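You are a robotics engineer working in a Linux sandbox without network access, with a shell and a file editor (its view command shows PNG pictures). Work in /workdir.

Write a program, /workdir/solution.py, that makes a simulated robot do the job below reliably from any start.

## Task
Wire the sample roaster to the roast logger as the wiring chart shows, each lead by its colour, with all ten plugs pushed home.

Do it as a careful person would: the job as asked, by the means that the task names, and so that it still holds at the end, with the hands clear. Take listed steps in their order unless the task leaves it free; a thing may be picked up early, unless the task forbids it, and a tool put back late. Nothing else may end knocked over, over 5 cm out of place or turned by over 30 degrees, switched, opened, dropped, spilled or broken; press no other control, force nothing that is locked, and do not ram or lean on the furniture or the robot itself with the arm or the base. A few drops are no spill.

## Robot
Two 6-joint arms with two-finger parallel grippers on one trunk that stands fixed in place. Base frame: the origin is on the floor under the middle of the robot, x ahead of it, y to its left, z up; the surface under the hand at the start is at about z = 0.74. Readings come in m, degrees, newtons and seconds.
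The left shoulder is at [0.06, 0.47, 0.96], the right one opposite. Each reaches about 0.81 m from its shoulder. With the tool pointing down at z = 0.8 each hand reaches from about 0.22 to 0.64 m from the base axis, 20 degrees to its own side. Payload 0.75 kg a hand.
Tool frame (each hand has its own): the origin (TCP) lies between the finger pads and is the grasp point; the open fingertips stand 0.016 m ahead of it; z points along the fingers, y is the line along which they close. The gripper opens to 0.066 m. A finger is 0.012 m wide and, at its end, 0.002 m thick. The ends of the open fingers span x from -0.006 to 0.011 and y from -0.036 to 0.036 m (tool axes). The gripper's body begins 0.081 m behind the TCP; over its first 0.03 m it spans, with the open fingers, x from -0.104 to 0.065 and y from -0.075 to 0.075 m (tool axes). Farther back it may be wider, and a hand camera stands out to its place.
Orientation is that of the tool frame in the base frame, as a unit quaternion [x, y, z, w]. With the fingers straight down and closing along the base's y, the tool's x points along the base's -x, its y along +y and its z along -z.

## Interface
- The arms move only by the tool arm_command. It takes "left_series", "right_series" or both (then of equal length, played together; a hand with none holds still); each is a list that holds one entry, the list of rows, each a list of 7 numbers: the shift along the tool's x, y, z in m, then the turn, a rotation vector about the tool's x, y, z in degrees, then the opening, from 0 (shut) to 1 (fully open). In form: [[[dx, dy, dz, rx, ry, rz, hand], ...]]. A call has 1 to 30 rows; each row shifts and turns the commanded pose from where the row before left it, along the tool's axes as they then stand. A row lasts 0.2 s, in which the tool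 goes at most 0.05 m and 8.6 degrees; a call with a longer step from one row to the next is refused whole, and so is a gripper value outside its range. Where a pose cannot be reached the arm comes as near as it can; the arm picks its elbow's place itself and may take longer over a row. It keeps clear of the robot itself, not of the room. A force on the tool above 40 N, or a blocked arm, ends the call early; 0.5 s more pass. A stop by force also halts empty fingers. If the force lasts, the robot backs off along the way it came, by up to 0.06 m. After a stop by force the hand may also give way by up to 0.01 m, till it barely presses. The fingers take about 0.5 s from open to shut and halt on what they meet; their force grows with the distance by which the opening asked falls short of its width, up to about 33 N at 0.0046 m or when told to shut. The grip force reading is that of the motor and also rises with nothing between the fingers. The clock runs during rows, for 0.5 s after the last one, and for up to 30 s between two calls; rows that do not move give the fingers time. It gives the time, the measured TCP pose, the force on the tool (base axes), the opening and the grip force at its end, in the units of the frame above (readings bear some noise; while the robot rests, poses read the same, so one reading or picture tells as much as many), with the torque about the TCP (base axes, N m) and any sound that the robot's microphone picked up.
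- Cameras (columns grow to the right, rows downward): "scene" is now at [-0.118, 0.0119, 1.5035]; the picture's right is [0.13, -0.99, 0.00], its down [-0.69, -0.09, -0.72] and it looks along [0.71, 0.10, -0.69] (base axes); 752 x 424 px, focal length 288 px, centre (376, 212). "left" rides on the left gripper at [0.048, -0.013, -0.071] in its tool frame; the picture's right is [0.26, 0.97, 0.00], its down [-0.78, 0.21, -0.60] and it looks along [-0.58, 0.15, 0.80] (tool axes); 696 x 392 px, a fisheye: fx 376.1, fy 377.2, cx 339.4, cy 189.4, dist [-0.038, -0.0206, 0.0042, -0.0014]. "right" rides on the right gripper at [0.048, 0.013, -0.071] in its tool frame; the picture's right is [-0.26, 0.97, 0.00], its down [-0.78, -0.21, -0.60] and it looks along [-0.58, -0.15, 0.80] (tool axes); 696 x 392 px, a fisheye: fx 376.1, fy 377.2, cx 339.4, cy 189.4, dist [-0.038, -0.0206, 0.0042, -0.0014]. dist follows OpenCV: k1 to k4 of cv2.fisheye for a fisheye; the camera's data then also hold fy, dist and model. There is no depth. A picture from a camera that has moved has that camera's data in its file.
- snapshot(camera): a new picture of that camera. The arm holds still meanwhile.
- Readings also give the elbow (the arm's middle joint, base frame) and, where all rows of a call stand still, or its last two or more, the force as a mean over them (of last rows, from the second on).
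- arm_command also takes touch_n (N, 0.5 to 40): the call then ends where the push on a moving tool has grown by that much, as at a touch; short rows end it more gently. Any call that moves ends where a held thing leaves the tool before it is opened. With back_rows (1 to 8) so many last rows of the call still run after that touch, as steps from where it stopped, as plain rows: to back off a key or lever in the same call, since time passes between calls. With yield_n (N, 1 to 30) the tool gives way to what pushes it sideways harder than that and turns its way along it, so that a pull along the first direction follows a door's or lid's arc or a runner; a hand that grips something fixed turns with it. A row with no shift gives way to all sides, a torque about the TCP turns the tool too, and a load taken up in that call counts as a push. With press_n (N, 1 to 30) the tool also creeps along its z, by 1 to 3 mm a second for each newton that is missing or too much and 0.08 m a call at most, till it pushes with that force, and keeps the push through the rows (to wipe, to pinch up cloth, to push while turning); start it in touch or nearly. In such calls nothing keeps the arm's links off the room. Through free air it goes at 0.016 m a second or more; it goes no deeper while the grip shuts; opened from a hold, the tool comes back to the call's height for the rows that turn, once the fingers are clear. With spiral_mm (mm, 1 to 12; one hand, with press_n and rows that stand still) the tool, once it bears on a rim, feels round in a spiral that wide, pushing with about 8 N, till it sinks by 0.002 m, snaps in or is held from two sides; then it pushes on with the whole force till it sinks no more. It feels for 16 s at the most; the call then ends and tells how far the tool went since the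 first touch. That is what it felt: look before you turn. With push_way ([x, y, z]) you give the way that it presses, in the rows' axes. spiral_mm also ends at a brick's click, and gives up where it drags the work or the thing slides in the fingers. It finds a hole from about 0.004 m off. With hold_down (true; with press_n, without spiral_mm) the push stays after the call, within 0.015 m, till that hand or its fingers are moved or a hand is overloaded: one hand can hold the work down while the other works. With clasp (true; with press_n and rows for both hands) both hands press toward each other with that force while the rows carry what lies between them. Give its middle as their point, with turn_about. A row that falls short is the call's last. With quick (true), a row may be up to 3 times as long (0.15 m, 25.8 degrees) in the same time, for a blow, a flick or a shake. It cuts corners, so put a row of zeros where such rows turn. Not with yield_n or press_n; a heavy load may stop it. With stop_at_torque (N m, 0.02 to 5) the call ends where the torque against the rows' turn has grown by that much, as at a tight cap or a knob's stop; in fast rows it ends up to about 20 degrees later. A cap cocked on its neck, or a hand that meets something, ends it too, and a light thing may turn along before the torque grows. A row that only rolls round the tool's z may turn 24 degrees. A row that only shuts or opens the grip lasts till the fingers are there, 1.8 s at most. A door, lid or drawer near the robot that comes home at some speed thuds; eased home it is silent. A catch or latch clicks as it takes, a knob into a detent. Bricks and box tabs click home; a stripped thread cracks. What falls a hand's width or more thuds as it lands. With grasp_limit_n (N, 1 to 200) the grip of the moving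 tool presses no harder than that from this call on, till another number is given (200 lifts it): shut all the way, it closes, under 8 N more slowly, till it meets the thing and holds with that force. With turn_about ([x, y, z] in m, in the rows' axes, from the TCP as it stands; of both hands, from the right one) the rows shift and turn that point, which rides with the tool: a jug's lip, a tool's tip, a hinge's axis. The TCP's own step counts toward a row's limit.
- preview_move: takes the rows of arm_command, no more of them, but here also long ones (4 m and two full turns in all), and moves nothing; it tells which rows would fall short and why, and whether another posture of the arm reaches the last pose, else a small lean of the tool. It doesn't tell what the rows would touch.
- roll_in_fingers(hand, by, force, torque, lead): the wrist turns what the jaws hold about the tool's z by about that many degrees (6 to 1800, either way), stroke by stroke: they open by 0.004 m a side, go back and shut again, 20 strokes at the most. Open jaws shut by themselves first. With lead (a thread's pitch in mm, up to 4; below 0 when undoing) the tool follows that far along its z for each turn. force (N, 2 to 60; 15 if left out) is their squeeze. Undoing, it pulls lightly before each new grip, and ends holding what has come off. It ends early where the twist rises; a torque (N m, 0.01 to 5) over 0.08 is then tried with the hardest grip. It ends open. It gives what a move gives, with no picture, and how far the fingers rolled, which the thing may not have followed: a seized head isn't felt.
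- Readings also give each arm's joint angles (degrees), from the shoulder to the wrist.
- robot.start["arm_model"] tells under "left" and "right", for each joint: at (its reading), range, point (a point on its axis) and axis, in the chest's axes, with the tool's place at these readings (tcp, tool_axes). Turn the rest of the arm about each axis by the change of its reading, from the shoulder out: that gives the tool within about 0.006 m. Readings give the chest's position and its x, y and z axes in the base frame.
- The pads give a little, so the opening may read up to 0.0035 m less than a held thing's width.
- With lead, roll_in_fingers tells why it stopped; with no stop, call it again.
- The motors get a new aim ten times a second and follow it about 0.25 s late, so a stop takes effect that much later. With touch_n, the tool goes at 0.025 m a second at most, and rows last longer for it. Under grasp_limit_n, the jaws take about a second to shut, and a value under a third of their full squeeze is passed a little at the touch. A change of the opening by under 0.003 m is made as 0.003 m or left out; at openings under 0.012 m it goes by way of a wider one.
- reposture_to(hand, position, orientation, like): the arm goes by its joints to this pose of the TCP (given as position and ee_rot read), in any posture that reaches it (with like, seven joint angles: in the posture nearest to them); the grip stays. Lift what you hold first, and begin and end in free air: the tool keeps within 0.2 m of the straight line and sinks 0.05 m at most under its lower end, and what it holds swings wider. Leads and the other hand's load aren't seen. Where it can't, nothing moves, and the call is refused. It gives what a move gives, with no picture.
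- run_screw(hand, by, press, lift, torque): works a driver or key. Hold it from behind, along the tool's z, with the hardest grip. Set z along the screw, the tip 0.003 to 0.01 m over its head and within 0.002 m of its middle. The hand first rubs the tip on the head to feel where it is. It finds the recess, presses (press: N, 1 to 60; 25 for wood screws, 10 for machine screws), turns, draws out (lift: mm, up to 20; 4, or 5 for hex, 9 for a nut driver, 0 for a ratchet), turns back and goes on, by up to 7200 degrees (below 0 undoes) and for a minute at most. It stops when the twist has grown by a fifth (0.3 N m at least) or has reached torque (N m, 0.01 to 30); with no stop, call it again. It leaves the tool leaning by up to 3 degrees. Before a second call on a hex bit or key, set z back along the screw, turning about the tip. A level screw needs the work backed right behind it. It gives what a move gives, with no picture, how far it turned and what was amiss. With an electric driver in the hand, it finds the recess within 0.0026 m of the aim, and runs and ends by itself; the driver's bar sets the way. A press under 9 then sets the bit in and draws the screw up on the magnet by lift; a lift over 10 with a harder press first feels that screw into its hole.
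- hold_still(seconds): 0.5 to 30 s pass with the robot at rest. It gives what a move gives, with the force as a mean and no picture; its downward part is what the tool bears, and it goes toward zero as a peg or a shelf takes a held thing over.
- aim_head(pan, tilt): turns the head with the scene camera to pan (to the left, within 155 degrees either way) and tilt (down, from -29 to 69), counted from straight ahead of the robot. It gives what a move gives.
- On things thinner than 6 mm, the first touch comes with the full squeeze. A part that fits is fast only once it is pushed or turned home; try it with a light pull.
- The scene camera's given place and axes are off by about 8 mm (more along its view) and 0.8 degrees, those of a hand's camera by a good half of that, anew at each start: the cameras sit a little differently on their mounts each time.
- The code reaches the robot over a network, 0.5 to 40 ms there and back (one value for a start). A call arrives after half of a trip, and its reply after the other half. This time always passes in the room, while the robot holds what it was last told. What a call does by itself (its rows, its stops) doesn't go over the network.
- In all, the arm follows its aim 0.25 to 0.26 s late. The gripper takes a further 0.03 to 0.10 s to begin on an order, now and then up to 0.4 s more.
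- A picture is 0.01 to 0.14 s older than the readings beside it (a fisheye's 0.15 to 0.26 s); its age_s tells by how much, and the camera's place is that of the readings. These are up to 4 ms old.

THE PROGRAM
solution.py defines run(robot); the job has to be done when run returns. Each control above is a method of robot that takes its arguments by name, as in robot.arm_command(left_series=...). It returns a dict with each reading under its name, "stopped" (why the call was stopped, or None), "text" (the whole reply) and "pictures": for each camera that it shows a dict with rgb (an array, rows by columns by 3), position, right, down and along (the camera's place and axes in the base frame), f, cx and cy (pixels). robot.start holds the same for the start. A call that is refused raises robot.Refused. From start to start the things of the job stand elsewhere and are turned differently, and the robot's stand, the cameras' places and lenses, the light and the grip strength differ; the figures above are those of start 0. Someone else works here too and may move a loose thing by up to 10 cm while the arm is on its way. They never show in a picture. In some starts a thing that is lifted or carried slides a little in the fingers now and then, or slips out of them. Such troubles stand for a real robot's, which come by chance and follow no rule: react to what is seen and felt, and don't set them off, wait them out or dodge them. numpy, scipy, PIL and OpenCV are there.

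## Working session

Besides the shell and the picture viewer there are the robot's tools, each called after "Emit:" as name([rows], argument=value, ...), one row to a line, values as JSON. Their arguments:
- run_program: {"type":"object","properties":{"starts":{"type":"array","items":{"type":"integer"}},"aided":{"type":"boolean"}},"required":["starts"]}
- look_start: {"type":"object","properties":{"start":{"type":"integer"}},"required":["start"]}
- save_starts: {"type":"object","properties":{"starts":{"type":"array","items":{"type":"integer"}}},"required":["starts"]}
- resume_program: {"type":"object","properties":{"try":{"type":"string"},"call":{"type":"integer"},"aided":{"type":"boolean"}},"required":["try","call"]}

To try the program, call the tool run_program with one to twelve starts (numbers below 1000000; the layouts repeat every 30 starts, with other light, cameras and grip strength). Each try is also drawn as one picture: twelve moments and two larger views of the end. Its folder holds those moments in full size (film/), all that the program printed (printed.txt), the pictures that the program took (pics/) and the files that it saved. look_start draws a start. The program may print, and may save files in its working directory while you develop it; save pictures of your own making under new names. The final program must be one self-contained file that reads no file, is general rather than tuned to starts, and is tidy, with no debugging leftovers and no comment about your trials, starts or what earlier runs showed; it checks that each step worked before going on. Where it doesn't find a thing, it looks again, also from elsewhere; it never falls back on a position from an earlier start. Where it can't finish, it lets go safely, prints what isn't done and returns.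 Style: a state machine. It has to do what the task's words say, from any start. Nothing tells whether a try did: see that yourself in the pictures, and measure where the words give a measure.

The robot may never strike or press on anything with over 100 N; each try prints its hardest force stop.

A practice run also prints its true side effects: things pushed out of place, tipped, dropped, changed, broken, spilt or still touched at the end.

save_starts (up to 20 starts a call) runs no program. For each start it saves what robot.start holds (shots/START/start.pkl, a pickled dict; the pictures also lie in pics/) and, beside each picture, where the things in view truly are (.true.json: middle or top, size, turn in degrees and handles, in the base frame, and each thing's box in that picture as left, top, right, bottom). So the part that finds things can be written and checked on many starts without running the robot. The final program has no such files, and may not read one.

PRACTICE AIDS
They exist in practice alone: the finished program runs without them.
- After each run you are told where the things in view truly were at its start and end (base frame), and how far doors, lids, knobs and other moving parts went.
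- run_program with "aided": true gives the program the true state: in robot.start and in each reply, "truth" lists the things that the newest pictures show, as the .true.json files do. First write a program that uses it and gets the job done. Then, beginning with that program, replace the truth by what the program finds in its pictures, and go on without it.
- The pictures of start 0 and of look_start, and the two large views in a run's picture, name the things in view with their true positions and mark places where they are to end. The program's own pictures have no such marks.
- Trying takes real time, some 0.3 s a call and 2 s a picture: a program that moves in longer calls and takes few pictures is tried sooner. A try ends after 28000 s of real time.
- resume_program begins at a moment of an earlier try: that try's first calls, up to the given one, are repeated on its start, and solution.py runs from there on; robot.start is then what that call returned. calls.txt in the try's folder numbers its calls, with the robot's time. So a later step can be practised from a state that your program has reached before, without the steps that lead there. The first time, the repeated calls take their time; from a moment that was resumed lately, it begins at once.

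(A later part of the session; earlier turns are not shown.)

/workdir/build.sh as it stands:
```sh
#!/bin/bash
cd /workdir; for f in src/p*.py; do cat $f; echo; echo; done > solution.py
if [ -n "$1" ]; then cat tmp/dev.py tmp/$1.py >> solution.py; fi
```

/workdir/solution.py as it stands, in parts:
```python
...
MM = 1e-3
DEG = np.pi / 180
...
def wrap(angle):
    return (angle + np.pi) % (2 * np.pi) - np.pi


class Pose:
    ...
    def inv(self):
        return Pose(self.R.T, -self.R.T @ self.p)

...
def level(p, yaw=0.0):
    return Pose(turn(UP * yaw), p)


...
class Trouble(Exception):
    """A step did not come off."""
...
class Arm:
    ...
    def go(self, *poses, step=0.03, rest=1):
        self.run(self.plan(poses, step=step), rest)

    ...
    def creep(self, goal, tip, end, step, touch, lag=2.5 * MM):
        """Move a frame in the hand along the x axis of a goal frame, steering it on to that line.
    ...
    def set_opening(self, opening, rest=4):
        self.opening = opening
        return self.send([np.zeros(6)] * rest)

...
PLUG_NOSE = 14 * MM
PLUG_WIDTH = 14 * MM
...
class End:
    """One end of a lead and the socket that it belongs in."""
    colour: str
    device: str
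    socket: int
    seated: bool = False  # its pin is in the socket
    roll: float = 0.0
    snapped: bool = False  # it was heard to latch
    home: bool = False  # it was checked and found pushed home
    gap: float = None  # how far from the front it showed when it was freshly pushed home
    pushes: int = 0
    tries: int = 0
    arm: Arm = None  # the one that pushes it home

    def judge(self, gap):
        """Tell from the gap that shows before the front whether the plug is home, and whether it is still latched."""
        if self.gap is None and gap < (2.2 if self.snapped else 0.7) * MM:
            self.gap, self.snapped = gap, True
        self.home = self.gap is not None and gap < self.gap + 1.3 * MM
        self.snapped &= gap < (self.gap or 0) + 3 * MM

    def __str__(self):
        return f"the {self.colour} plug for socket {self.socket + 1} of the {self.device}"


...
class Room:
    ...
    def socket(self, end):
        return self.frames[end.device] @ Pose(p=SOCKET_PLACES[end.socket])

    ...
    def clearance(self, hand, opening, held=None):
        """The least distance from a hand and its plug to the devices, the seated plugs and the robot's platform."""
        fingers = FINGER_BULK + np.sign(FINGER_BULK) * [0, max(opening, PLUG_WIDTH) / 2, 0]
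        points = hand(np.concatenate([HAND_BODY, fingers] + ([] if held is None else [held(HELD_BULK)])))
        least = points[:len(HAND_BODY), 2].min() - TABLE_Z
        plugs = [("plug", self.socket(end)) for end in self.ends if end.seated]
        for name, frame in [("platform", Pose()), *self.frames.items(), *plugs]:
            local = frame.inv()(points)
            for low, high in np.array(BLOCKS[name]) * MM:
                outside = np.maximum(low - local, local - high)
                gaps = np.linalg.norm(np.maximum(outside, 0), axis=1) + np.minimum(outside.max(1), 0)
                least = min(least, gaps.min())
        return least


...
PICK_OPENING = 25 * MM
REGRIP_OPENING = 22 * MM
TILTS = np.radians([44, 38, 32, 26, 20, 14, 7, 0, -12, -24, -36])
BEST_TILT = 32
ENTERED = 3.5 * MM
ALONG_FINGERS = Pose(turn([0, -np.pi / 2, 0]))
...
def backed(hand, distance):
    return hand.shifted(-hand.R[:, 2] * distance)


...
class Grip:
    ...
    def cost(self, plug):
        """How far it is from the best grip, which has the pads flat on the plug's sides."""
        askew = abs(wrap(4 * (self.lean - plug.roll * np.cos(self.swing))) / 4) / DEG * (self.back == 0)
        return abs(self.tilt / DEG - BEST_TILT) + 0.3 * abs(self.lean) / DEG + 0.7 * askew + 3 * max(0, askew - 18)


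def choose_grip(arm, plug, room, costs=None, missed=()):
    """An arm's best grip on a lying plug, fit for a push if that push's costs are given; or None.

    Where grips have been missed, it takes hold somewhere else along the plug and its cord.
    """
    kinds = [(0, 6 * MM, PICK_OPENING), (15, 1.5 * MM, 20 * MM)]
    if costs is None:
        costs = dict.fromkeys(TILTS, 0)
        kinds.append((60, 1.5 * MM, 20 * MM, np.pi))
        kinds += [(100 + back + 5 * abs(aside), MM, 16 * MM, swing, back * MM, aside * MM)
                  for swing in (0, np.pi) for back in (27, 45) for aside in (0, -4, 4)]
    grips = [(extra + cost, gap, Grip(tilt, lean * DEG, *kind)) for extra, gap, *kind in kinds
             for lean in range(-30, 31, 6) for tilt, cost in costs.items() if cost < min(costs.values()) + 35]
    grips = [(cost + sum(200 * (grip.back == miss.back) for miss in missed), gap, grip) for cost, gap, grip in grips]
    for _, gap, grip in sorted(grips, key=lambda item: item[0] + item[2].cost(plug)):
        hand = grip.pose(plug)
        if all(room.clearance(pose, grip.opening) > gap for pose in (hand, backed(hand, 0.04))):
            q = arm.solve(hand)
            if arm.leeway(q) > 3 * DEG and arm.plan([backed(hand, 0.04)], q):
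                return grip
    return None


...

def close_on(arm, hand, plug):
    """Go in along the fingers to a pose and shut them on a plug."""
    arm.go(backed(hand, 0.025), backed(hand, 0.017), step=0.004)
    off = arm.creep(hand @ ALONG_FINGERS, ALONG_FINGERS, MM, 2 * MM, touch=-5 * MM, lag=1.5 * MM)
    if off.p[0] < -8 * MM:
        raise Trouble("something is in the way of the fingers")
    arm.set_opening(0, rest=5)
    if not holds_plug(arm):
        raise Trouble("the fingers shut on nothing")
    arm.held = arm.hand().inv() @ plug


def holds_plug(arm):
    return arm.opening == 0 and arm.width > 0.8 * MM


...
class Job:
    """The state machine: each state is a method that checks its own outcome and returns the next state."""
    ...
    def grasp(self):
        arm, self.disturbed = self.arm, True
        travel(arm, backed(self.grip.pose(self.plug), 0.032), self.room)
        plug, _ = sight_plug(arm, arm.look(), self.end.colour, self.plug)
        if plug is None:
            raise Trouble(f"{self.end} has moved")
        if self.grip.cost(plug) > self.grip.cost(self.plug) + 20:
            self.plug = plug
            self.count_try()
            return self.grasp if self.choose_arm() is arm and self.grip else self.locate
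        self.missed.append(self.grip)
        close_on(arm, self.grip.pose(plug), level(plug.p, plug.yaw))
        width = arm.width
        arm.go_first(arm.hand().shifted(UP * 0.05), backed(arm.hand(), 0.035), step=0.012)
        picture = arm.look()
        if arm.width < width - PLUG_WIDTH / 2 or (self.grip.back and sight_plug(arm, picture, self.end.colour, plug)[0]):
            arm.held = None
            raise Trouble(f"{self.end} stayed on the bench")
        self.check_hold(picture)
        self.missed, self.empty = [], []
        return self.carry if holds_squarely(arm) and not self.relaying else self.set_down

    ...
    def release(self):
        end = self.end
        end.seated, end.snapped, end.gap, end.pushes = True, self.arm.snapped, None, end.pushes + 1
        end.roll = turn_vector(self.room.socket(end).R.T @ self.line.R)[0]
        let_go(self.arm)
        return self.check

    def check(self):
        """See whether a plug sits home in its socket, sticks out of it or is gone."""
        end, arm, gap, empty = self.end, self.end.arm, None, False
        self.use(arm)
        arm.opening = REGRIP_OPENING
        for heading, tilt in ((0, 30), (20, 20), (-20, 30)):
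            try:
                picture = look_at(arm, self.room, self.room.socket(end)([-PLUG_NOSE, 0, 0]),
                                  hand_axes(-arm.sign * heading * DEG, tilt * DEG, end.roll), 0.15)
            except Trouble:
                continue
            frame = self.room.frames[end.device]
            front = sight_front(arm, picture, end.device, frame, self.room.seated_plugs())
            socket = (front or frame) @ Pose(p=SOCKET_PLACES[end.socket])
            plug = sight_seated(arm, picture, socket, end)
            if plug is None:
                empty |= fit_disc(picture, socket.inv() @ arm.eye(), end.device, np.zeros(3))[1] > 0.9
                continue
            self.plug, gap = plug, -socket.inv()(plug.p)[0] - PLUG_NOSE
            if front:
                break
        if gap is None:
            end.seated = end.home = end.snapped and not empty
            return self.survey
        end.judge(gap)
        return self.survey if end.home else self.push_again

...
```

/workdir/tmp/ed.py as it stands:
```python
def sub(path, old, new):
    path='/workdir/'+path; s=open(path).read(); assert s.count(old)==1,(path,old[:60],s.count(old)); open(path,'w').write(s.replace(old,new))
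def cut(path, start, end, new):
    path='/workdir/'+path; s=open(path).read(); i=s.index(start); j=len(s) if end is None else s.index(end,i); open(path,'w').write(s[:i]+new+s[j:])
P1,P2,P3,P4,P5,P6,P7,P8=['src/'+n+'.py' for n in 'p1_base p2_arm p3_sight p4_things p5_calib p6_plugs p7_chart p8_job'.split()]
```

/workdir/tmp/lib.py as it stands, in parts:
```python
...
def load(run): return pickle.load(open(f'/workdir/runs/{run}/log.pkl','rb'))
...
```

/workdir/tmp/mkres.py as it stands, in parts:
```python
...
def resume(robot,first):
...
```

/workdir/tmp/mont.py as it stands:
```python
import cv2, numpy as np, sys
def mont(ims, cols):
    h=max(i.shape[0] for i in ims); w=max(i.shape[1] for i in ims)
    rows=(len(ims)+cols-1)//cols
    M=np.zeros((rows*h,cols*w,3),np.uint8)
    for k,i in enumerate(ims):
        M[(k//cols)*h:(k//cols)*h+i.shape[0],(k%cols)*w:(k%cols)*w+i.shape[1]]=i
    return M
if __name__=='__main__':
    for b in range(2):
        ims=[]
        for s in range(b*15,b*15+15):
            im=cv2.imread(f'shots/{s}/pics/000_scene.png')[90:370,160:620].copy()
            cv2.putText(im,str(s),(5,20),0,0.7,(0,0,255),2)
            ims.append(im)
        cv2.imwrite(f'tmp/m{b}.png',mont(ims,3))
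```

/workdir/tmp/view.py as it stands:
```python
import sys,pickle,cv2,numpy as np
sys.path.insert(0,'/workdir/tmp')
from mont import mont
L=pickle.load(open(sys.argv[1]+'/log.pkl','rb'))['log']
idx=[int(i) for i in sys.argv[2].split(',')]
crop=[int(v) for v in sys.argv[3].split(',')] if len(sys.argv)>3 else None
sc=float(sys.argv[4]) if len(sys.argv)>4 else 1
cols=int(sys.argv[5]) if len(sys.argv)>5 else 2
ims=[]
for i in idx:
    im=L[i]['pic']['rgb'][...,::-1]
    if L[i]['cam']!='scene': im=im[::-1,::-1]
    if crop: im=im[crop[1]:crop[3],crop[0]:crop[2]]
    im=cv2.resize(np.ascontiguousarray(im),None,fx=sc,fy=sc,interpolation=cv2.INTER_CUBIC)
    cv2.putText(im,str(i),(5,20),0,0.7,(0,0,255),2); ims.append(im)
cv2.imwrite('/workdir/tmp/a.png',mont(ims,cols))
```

```bash
cd /workdir && cp -r src tmp/src_v5 && cd tmp && cat > ed54.py <<'E'
from ed import *
sub(P4,'''    gap: float = None  # how far from the front it showed when it was freshly pushed home
''','''    fresh: Pose = None  # how it showed in its socket when it was freshly pushed home
''')
cut(P4,'    def judge(self, gap):','    def __str__','''    def judge(self, seen):
        """Tell from how the plug shows in its socket whether it is home, untugged, and whether it is still latched."""
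        out = -PLUG_NOSE - seen.p[0]
        if self.fresh is None and out < (2.2 if self.snapped else 0.7) * MM:
            self.fresh, self.snapped = seen, True
        if self.fresh:
            out = self.fresh.p[0] - seen.p[0]
        self.home = bool(self.fresh) and out < 0.8 * MM and abs(seen.roll - self.fresh.roll) < 8 * DEG
        self.snapped &= out < 3 * MM

''')
sub(P8,'end.seated, end.snapped, end.gap, end.pushes','end.seated, end.snapped, end.fresh, end.pushes')
sub(P8,'end, arm, gap, empty = self.end, self.end.arm, None, False','end, arm, seen, empty = self.end, self.end.arm, None, False')
sub(P8,'self.plug, gap = plug, -socket.inv()(plug.p)[0] - PLUG_NOSE','self.plug, seen = plug, socket.inv() @ plug')
sub(P8,'        if gap is None:\n','        if seen is None:\n')
sub(P8,'end.judge(gap)','end.judge(seen)')
sub(P6,'REGRIP_OPENING = 22 * MM\n','REGRIP_OPENING = 22 * MM\nCORD_OPENING = 16 * MM\n')
sub(P6,'MM, 16 * MM, swing,','MM, CORD_OPENING, swing,')
cut(P6,'def close_on','    if not holds_plug(arm):','''def close_on(arm, hand, plug):
    """Go in along the fingers to a pose and shut them on a plug; for a cord they follow the bench as they shut."""
    def go_in(depth):
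        return arm.creep(hand @ ALONG_FINGERS, ALONG_FINGERS, depth, 2 * MM, touch=-5 * MM, lag=1.5 * MM).p[0]

    arm.go(backed(hand, 0.025), backed(hand, 0.017), step=0.004)
    if go_in(MM) < -8 * MM:
        raise Trouble("something is in the way of the fingers")
    if arm.opening == CORD_OPENING:
        arm.set_opening(CORD_OPENING / 2)
        go_in(7 * MM)
    arm.set_opening(0, rest=5)
''')
cut(P6,'        askew = abs(wrap','\n\ndef choose_grip','''        if self.back:
            return abs(self.tilt / DEG - 20) + abs(self.lean) / DEG * (0.3 if self.back < 30 * MM else 3)
        askew = abs(wrap(4 * (self.lean - plug.roll * np.cos(self.swing))) / 4) / DEG
        return abs(self.tilt / DEG - BEST_TILT) + 0.3 * abs(self.lean) / DEG + 0.7 * askew + 3 * max(0, askew - 18)
''')
E
python3 ed54.py; cd ..; cat > tmp/e23.py <<'E'
def first(J):
    E={(e.colour,e.device):e for e in J.room.ends}
    for e in J.room.ends: e.tries=1
    old=Job.carry
    def carry(s): return s.set_down if False else s.finish
    Job.set_down=lambda s:s.finish
    return J.survey
def run(robot): resume(robot,first)
E
./build.sh full; python3 tmp/mkres.py 036_start86 516 >> solution.py; cat tmp/e23.py >> solution.py; grep -n "^51[4-9]\|^53[0-9]\|^55[0-9]\|^57[0-9]" runs/036_start86/calls.txt | cut -c1-100 | head -40; ls runs/036_start86
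```

```text
514:514 670.7 s arm_command
515:515 671.8 s arm_command
516:516 671.9 s snapshot
517:517 676.1 s arm_command
518:518 676.1 s snapshot
519:519 684.2 s arm_command
530:530 696.2 s arm_command
531:531 697.1 s arm_command
532:532 698.8 s arm_command
533:533 699.9 s arm_command
534:534 701.5 s arm_command
535:535 703.8 s arm_command
536:536 709.6 s arm_command
537:537 709.6 s snapshot
538:538 717.5 s arm_command
539:539 717.5 s snapshot
550:550 738.4 s arm_command
551:551 739.3 s arm_command
552:552 740.2 s arm_command
553:553 742.0 s arm_command
554:554 743.1 s arm_command
555:555 744.6 s arm_command
556:556 747.0 s arm_command
557:557 752.9 s arm_command
558:558 752.9 s snapshot
559:559 759.9 s arm_command
570:570 770.2 s arm_command
571:571 771.9 s arm_command
572:572 773.0 s arm_command
573:573 774.6 s arm_command
574:574 776.9 s arm_command
575:575 783.1 s arm_command
576:576 783.1 s snapshot
577:577 790.0 s arm_command
578:578 790.0 s snapshot
579:579 797.5 s arm_command
cal.pkl
calls.txt
film
film.png
log.pkl
notes.txt
pics
printed.txt
solution.py
```

Emit:
resume_program(try="036_start86", call=516, aided=true)

```text
start 86: the program ran to its end; ended at 752 s after 51 calls; force stops 0; side effects: none; picture: runs/037_start86/film.png
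truly, at the start (base frame, m): yellow lead middle [0.39, 0.148, 0.743]; yellow plug middle [0.36, 0.449, 0.747], turned 6.0 degrees; yellow plug middle [0.419, -0.154, 0.747], turned 6.0 degrees; green lead middle [0.46, -0.044, 0.744]; green plug middle [0.5, 0.255, 0.747], turned 2.0 degrees; green plug middle [0.408, -0.342, 0.747], turned -9.0 degrees; white lead middle [0.468, 0.054, 0.743]; white plug middle [0.439, 0.353, 0.747], turned 2.0 degrees; white plug middle [0.507, -0.243, 0.747], turned 5.0 degrees; blue lead middle [0.32, -0.015, 0.743]; blue plug middle [0.292, 0.284, 0.747], turned 5.0 degrees; blue plug middle [0.347, -0.314, 0.747], turned 5.0 degrees; red lead middle [0.477, 0.123, 0.743]; red plug middle [0.453, 0.42, 0.747], turned 1.0 degrees; red plug middle [0.476, -0.172, 0.747], turned -8.0 degrees
truly, at the end (base frame, m): yellow lead middle [0.394, 0.121, 0.757]; yellow plug middle [0.524, 0.295, 0.785], turned -90.0 degrees; yellow plug middle [0.524, -0.065, 0.785], turned 90.0 degrees; green lead middle [0.444, 0.044, 0.752]; green plug middle [0.524, 0.245, 0.785], turned -90.0 degrees; green plug middle [0.525, -0.206, 0.747], turned 1.0 degrees; white lead middle [0.43, 0.089, 0.758]; white plug middle [0.524, 0.195, 0.785], turned -90.0 degrees; white plug middle [0.524, -0.015, 0.785], turned 91.0 degrees; blue lead middle [0.36, -0.039, 0.75]; blue plug middle [0.522, 0.145, 0.785], turned -90.0 degrees; blue plug middle [0.348, -0.323, 0.747], turned 3.0 degrees; red lead middle [0.47, 0.042, 0.757]; red plug middle [0.522, 0.095, 0.785], turned -90.0 degrees; red plug middle [0.472, -0.175, 0.747], turned -13.0 degrees; new ring burr middle [0.376, -0.55, 0.751], turned -90.0 degrees
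grasp: the fingers shut on nothing
Not done: the green plug for socket 3 of the logger, the blue plug for socket 5 of the logger, the red plug for socket 4 of the logger.
{'pecks': 0, 'snaps': 7, 'relays': 0, 'troubles': 1, 'again': 0}
```

```bash
cd /workdir && cut -c1-170 runs/037_start86/notes.txt; python3 - <<'E'
import pickle
L=pickle.load(open('/workdir/runs/037_start86/log.pkl','rb'))['log']
print([(i,l['n'],l['cam'],l['state']) for i,l in enumerate(L)])
E
python3 tmp/view.py runs/037_start86 2,4,5,6 0,0,696,392 1 2
```

```text
0 survey 
    -> the green plug for socket 3 of the logger [ 522.  -186.2  747. ] [  0.   0. -95.]
2 locate the green plug for socket 3 of the logger
     seek_plug [ 522.2 -183.3  747. ] [ -3.3   0.9 -96.3] #1 0.91 0.91 0.10 0.12 0.15 0.31
    grip right True 20 30 0.016 0.027 -0.004 0
4 grasp the green plug for socket 3 of the logger
     sight_plug [ 521.6 -182.6  747.8] [-18.1   2.5 -94.9] #2 0.76 0.76 0.64 0.64 0.96 0.96
     creep 9: (-3.4 -0.9 0.5) (-0.4 -1.1 0.9) (1.6 -2.9 0.9) #2
     creep 2: (4.6 -1.3 0.7) (6.3 -0.9 1.2) #2
  TROUBLE the fingers shut on nothing w0.0000 #2
20 recover the green plug for socket 3 of the logger
23 survey the green plug for socket 3 of the logger
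    -> the green plug for socket 3 of the logger [ 522.  -196.2  747. ] [  0.   0. -95.]
25 locate the green plug for socket 3 of the logger
     seek_plug [ 524.5 -194.6  746.7] [ -1.   -0.7 -93.6] #4 0.95 0.90 0.00 0.00 0.00 0.00
    grip right True 7 -30 0.016 0.027 -0.004 3
27 grasp the green plug for socket 3 of the logger
     sight_plug [ 522.9 -195.2  746.8] [ -0.6   0.1 -94.2] #5 1.00 1.00
     creep 10: (-1.5 -0.2 -0.5) (0.1 -0.5 0.3) (2.5 0.7 -0.7) #5
     creep 3: (4.7 0.1 -1.1) (5.9 -0.9 0.4) (6.5 -1.5 0.8) #5
     close_on 0.0023 [30.8 -2.1  4.6] [149.9   7.    0. ] #5
     sight_plug None #6 0.00 0.00 0.00 0.00 0.00 0.00
47 finish the green plug for socket 3 of the logger
[(0, 2, 'scene', 'survey'), (1, 4, 'right', 'locate'), (2, 6, 'right', 'grasp'), (3, 25, 'scene', 'survey'), (4, 27, 'right', 'locate'), (5, 29, 'right', 'grasp'), (6, 47, 'right', 'grasp')]
```

View /workdir/tmp/a.png

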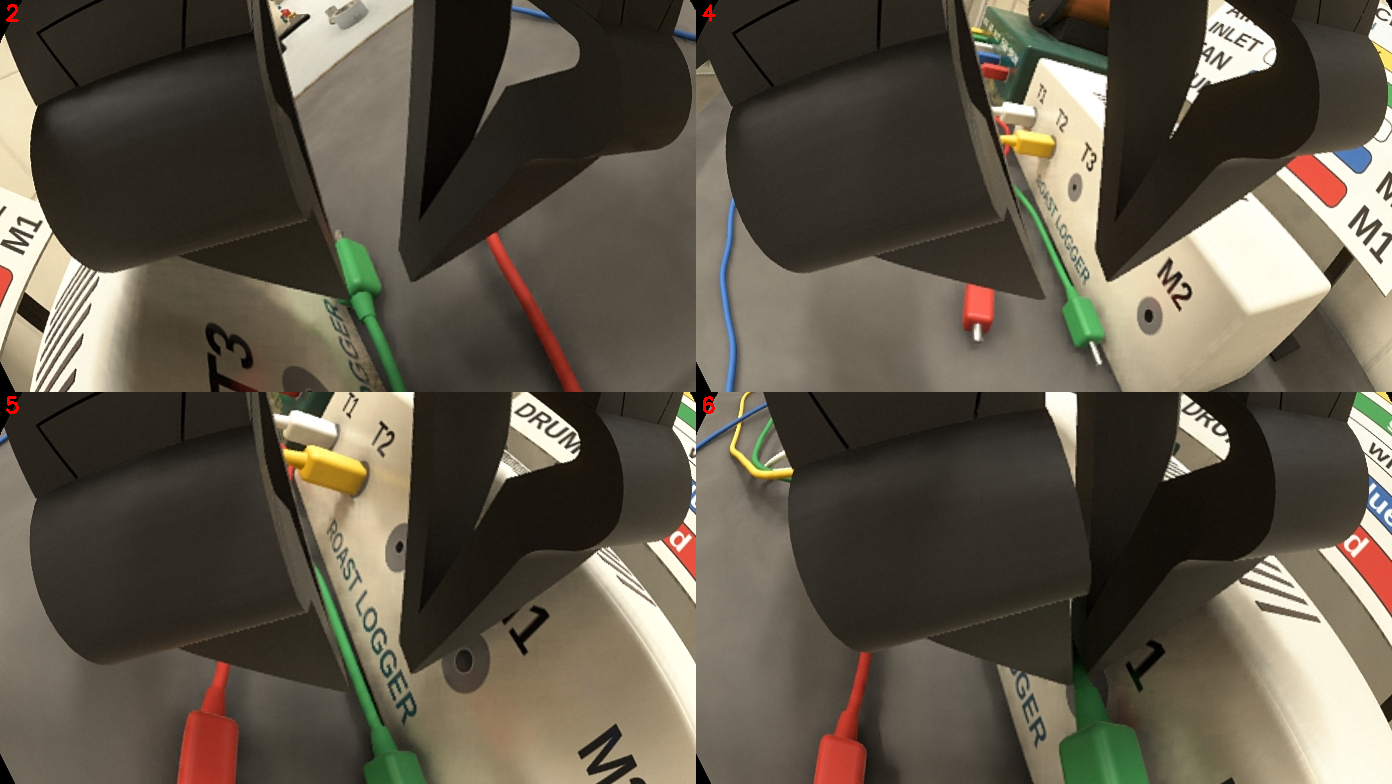

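```bash
cd /workdir/tmp && cat > ed55.py <<'E'
from ed import *
sub(P6,'CORD_OPENING = 16 * MM\n','')
cut(P6,'        kinds += [(100 + back','    grips = [(extra','''        kinds += [(100 + back + 5 * abs(aside), MM, opening * MM, swing, back * MM, aside * MM)
                  for swing in (0, np.pi) for back, opening in ((27, 12), (45, 16)) for aside in (0, -2, 2)]
''')
cut(P6,'def close_on','    if not holds_plug(arm):','''def close_on(arm, hand, plug, beyond=MM):
    """Go in along the fingers to a pose, or as far beyond it as the bench lets them, and shut them on a plug."""
    arm.go(backed(hand, 0.025), backed(hand, 0.017), step=0.004)
    off = arm.creep(hand @ ALONG_FINGERS, ALONG_FINGERS, beyond, 2 * MM, touch=-5 * MM, lag=1.5 * MM)
    if off.p[0] < -8 * MM:
        raise Trouble("something is in the way of the fingers")
    arm.set_opening(0, rest=5)
''')
sub(P8,'level(plug.p, plug.yaw))\n','level(plug.p, plug.yaw), 6 * MM if self.grip.back else MM)\n')
sub(P4,'max(opening, PLUG_WIDTH) / 2','(opening or PLUG_WIDTH) / 2')
E
python3 ed55.py; cd ..; ./build.sh full; python3 tmp/mkres.py 036_start86 516 >> solution.py; cat tmp/e23.py >> solution.py
```

```text
(no output)
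```

Emit:
resume_program(try="036_start86", call=516)

```text
start 86: the program ran to its end; ended at 713 s after 25 calls; force stops 0; side effects: none; picture: runs/038_start86/film.png
truly, at the start (base frame, m): yellow lead middle [0.39, 0.148, 0.743]; yellow plug middle [0.36, 0.449, 0.747], turned 6.0 degrees; yellow plug middle [0.419, -0.154, 0.747], turned 6.0 degrees; green lead middle [0.46, -0.044, 0.744]; green plug middle [0.5, 0.255, 0.747], turned 2.0 degrees; green plug middle [0.408, -0.342, 0.747], turned -9.0 degrees; white lead middle [0.468, 0.054, 0.743]; white plug middle [0.439, 0.353, 0.747], turned 2.0 degrees; white plug middle [0.507, -0.243, 0.747], turned 5.0 degrees; blue lead middle [0.32, -0.015, 0.743]; blue plug middle [0.292, 0.284, 0.747], turned 5.0 degrees; blue plug middle [0.347, -0.314, 0.747], turned 5.0 degrees; red lead middle [0.477, 0.123, 0.743]; red plug middle [0.453, 0.42, 0.747], turned 1.0 degrees; red plug middle [0.476, -0.172, 0.747], turned -8.0 degrees
truly, at the end (base frame, m): yellow lead middle [0.394, 0.121, 0.757]; yellow plug middle [0.524, 0.295, 0.785], turned -90.0 degrees; yellow plug middle [0.524, -0.065, 0.785], turned 90.0 degrees; green lead middle [0.439, 0.035, 0.753]; green plug middle [0.524, 0.245, 0.785], turned -90.0 degrees; green plug middle [0.506, -0.237, 0.747], turned 8.0 degrees; white lead middle [0.43, 0.089, 0.758]; white plug middle [0.524, 0.195, 0.785], turned -90.0 degrees; white plug middle [0.524, -0.015, 0.785], turned 91.0 degrees; blue lead middle [0.36, -0.039, 0.75]; blue plug middle [0.522, 0.145, 0.785], turned -90.0 degrees; blue plug middle [0.348, -0.323, 0.747], turned 3.0 degrees; red lead middle [0.47, 0.042, 0.756]; red plug middle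 [0.522, 0.095, 0.785], turned -90.0 degrees; red plug middle [0.472, -0.175, 0.747], turned -13.0 degrees; new ring burr middle [0.376, -0.55, 0.751], turned -90.0 degrees
Not done: the green plug for socket 3 of the logger, the blue plug for socket 5 of the logger, the red plug for socket 4 of the logger.
{'pecks': 0, 'snaps': 7, 'relays': 0, 'troubles': 0, 'again': 0}
```

```bash
cd /workdir && cut -c1-170 runs/038_start86/notes.txt; ./build.sh full; python3 tmp/mkres.py 036_start86 574 >> solution.py; cat tmp/e23.py >> solution.py
```

```text
0 survey 
    -> the green plug for socket 3 of the logger [ 522.  -186.2  747. ] [  0.   0. -95.]
2 locate the green plug for socket 3 of the logger
     seek_plug [ 522.6 -183.6  747. ] [ -3.6   0.6 -96.5] #1 0.94 0.90 0.12 0.33 0.15 0.29
    grip right True 20 30 0.012 0.027 -0.002 0
4 grasp the green plug for socket 3 of the logger
     sight_plug [ 522.3 -183.   747.9] [-16.6   1.8 -95.1] #2 0.78 0.78 0.59 0.59 1.00 1.00
     creep 11: (-11.6 0.1 -1.9) (-11.1 -0.1 -1.9) (-8.4 0.5 -0.1) (-8.0 0.9 0.1) (-4.7 -1.0 0.5) (-3.0 -0.5 0.7) (0.3 -1.7 0.9) (2.2 -1.4 0.5) (4.2 -0.8 0.1) (5.5 -0.6 0.
     close_on 0.0052 [-22.1   1.4  18.6] [150.2 -20.2 179.8] #2
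     sight_plug None #3 0.31 0.32 0.34 0.38 0.31 0.32
21 finish the green plug for socket 3 of the logger
```

Emit:
resume_program(try="036_start86", call=574)

```text
start 86: the program ran to its end; ended at 818 s after 24 calls; force stops 0; side effects: none; picture: runs/039_start86/film.png
truly, at the start (base frame, m): yellow lead middle [0.39, 0.148, 0.743]; yellow plug middle [0.36, 0.449, 0.747], turned 6.0 degrees; yellow plug middle [0.419, -0.154, 0.747], turned 6.0 degrees; green lead middle [0.46, -0.044, 0.744]; green plug middle [0.5, 0.255, 0.747], turned 2.0 degrees; green plug middle [0.408, -0.342, 0.747], turned -9.0 degrees; white lead middle [0.468, 0.054, 0.743]; white plug middle [0.439, 0.353, 0.747], turned 2.0 degrees; white plug middle [0.507, -0.243, 0.747], turned 5.0 degrees; blue lead middle [0.32, -0.015, 0.743]; blue plug middle [0.292, 0.284, 0.747], turned 5.0 degrees; blue plug middle [0.347, -0.314, 0.747], turned 5.0 degrees; red lead middle [0.477, 0.123, 0.743]; red plug middle [0.453, 0.42, 0.747], turned 1.0 degrees; red plug middle [0.476, -0.172, 0.747], turned -8.0 degrees
truly, at the end (base frame, m): yellow lead middle [0.394, 0.12, 0.757]; yellow plug middle [0.524, 0.295, 0.785], turned -90.0 degrees; yellow plug middle [0.524, -0.065, 0.785], turned 90.0 degrees; green lead middle [0.449, 0.044, 0.753]; green plug middle [0.524, 0.245, 0.785], turned -90.0 degrees; green plug middle [0.525, -0.21, 0.747], turned -3.0 degrees; white lead middle [0.43, 0.09, 0.758]; white plug middle [0.524, 0.195, 0.785], turned -90.0 degrees; white plug middle [0.524, -0.015, 0.785], turned 91.0 degrees; blue lead middle [0.36, -0.039, 0.75]; blue plug middle [0.522, 0.145, 0.785], turned -90.0 degrees; blue plug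 middle [0.348, -0.323, 0.747], turned 3.0 degrees; red lead middle [0.47, 0.042, 0.757]; red plug middle [0.522, 0.095, 0.785], turned -90.0 degrees; red plug middle [0.472, -0.175, 0.747], turned -13.0 degrees; new ring burr middle [0.376, -0.55, 0.751], turned -90.0 degrees
Not done: the green plug for socket 3 of the logger, the blue plug for socket 5 of the logger, the red plug for socket 4 of the logger.
{'pecks': 0, 'snaps': 7, 'relays': 0, 'troubles': 0, 'again': 0}
```

```bash
cd /workdir && cut -c1-170 runs/039_start86/notes.txt; ./build.sh full
```

```text
0 survey 
    -> the green plug for socket 3 of the logger [ 522.  -204.2  747. ] [  0.   0. -85.]
2 locate the green plug for socket 3 of the logger
     seek_plug [ 523.7 -200.9  746.7] [  1.1   2.1 -88.5] #1 0.98 0.98 0.15 0.15 0.19 0.16
    grip right True 20 30 0.012 0.027 0.0 0
4 grasp the green plug for socket 3 of the logger
     sight_plug [ 523.7 -201.3  746.4] [ -0.3   3.4 -88.3] #2 0.98 0.98
     creep 10: (-13.6 0.2 -2.9) (-11.2 1.3 -0.6) (-9.2 -0.9 -0.8) (-7.4 -0.5 0.3) (-4.4 -1.0 0.5) (-3.4 -0.2 0.1) (-0.6 -1.2 -0.6) (1.1 0.3 -0.1) (2.4 0.3 -0.2) (2.5 0.3 
     close_on 0.0020 [-23.3  -0.9  20.7] [ 150.1  -19.9 -179.9] #2
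     sight_plug None #3 0.00 0.25 0.00 0.33 0.00 0.26
20 finish the green plug for socket 3 of the logger
```

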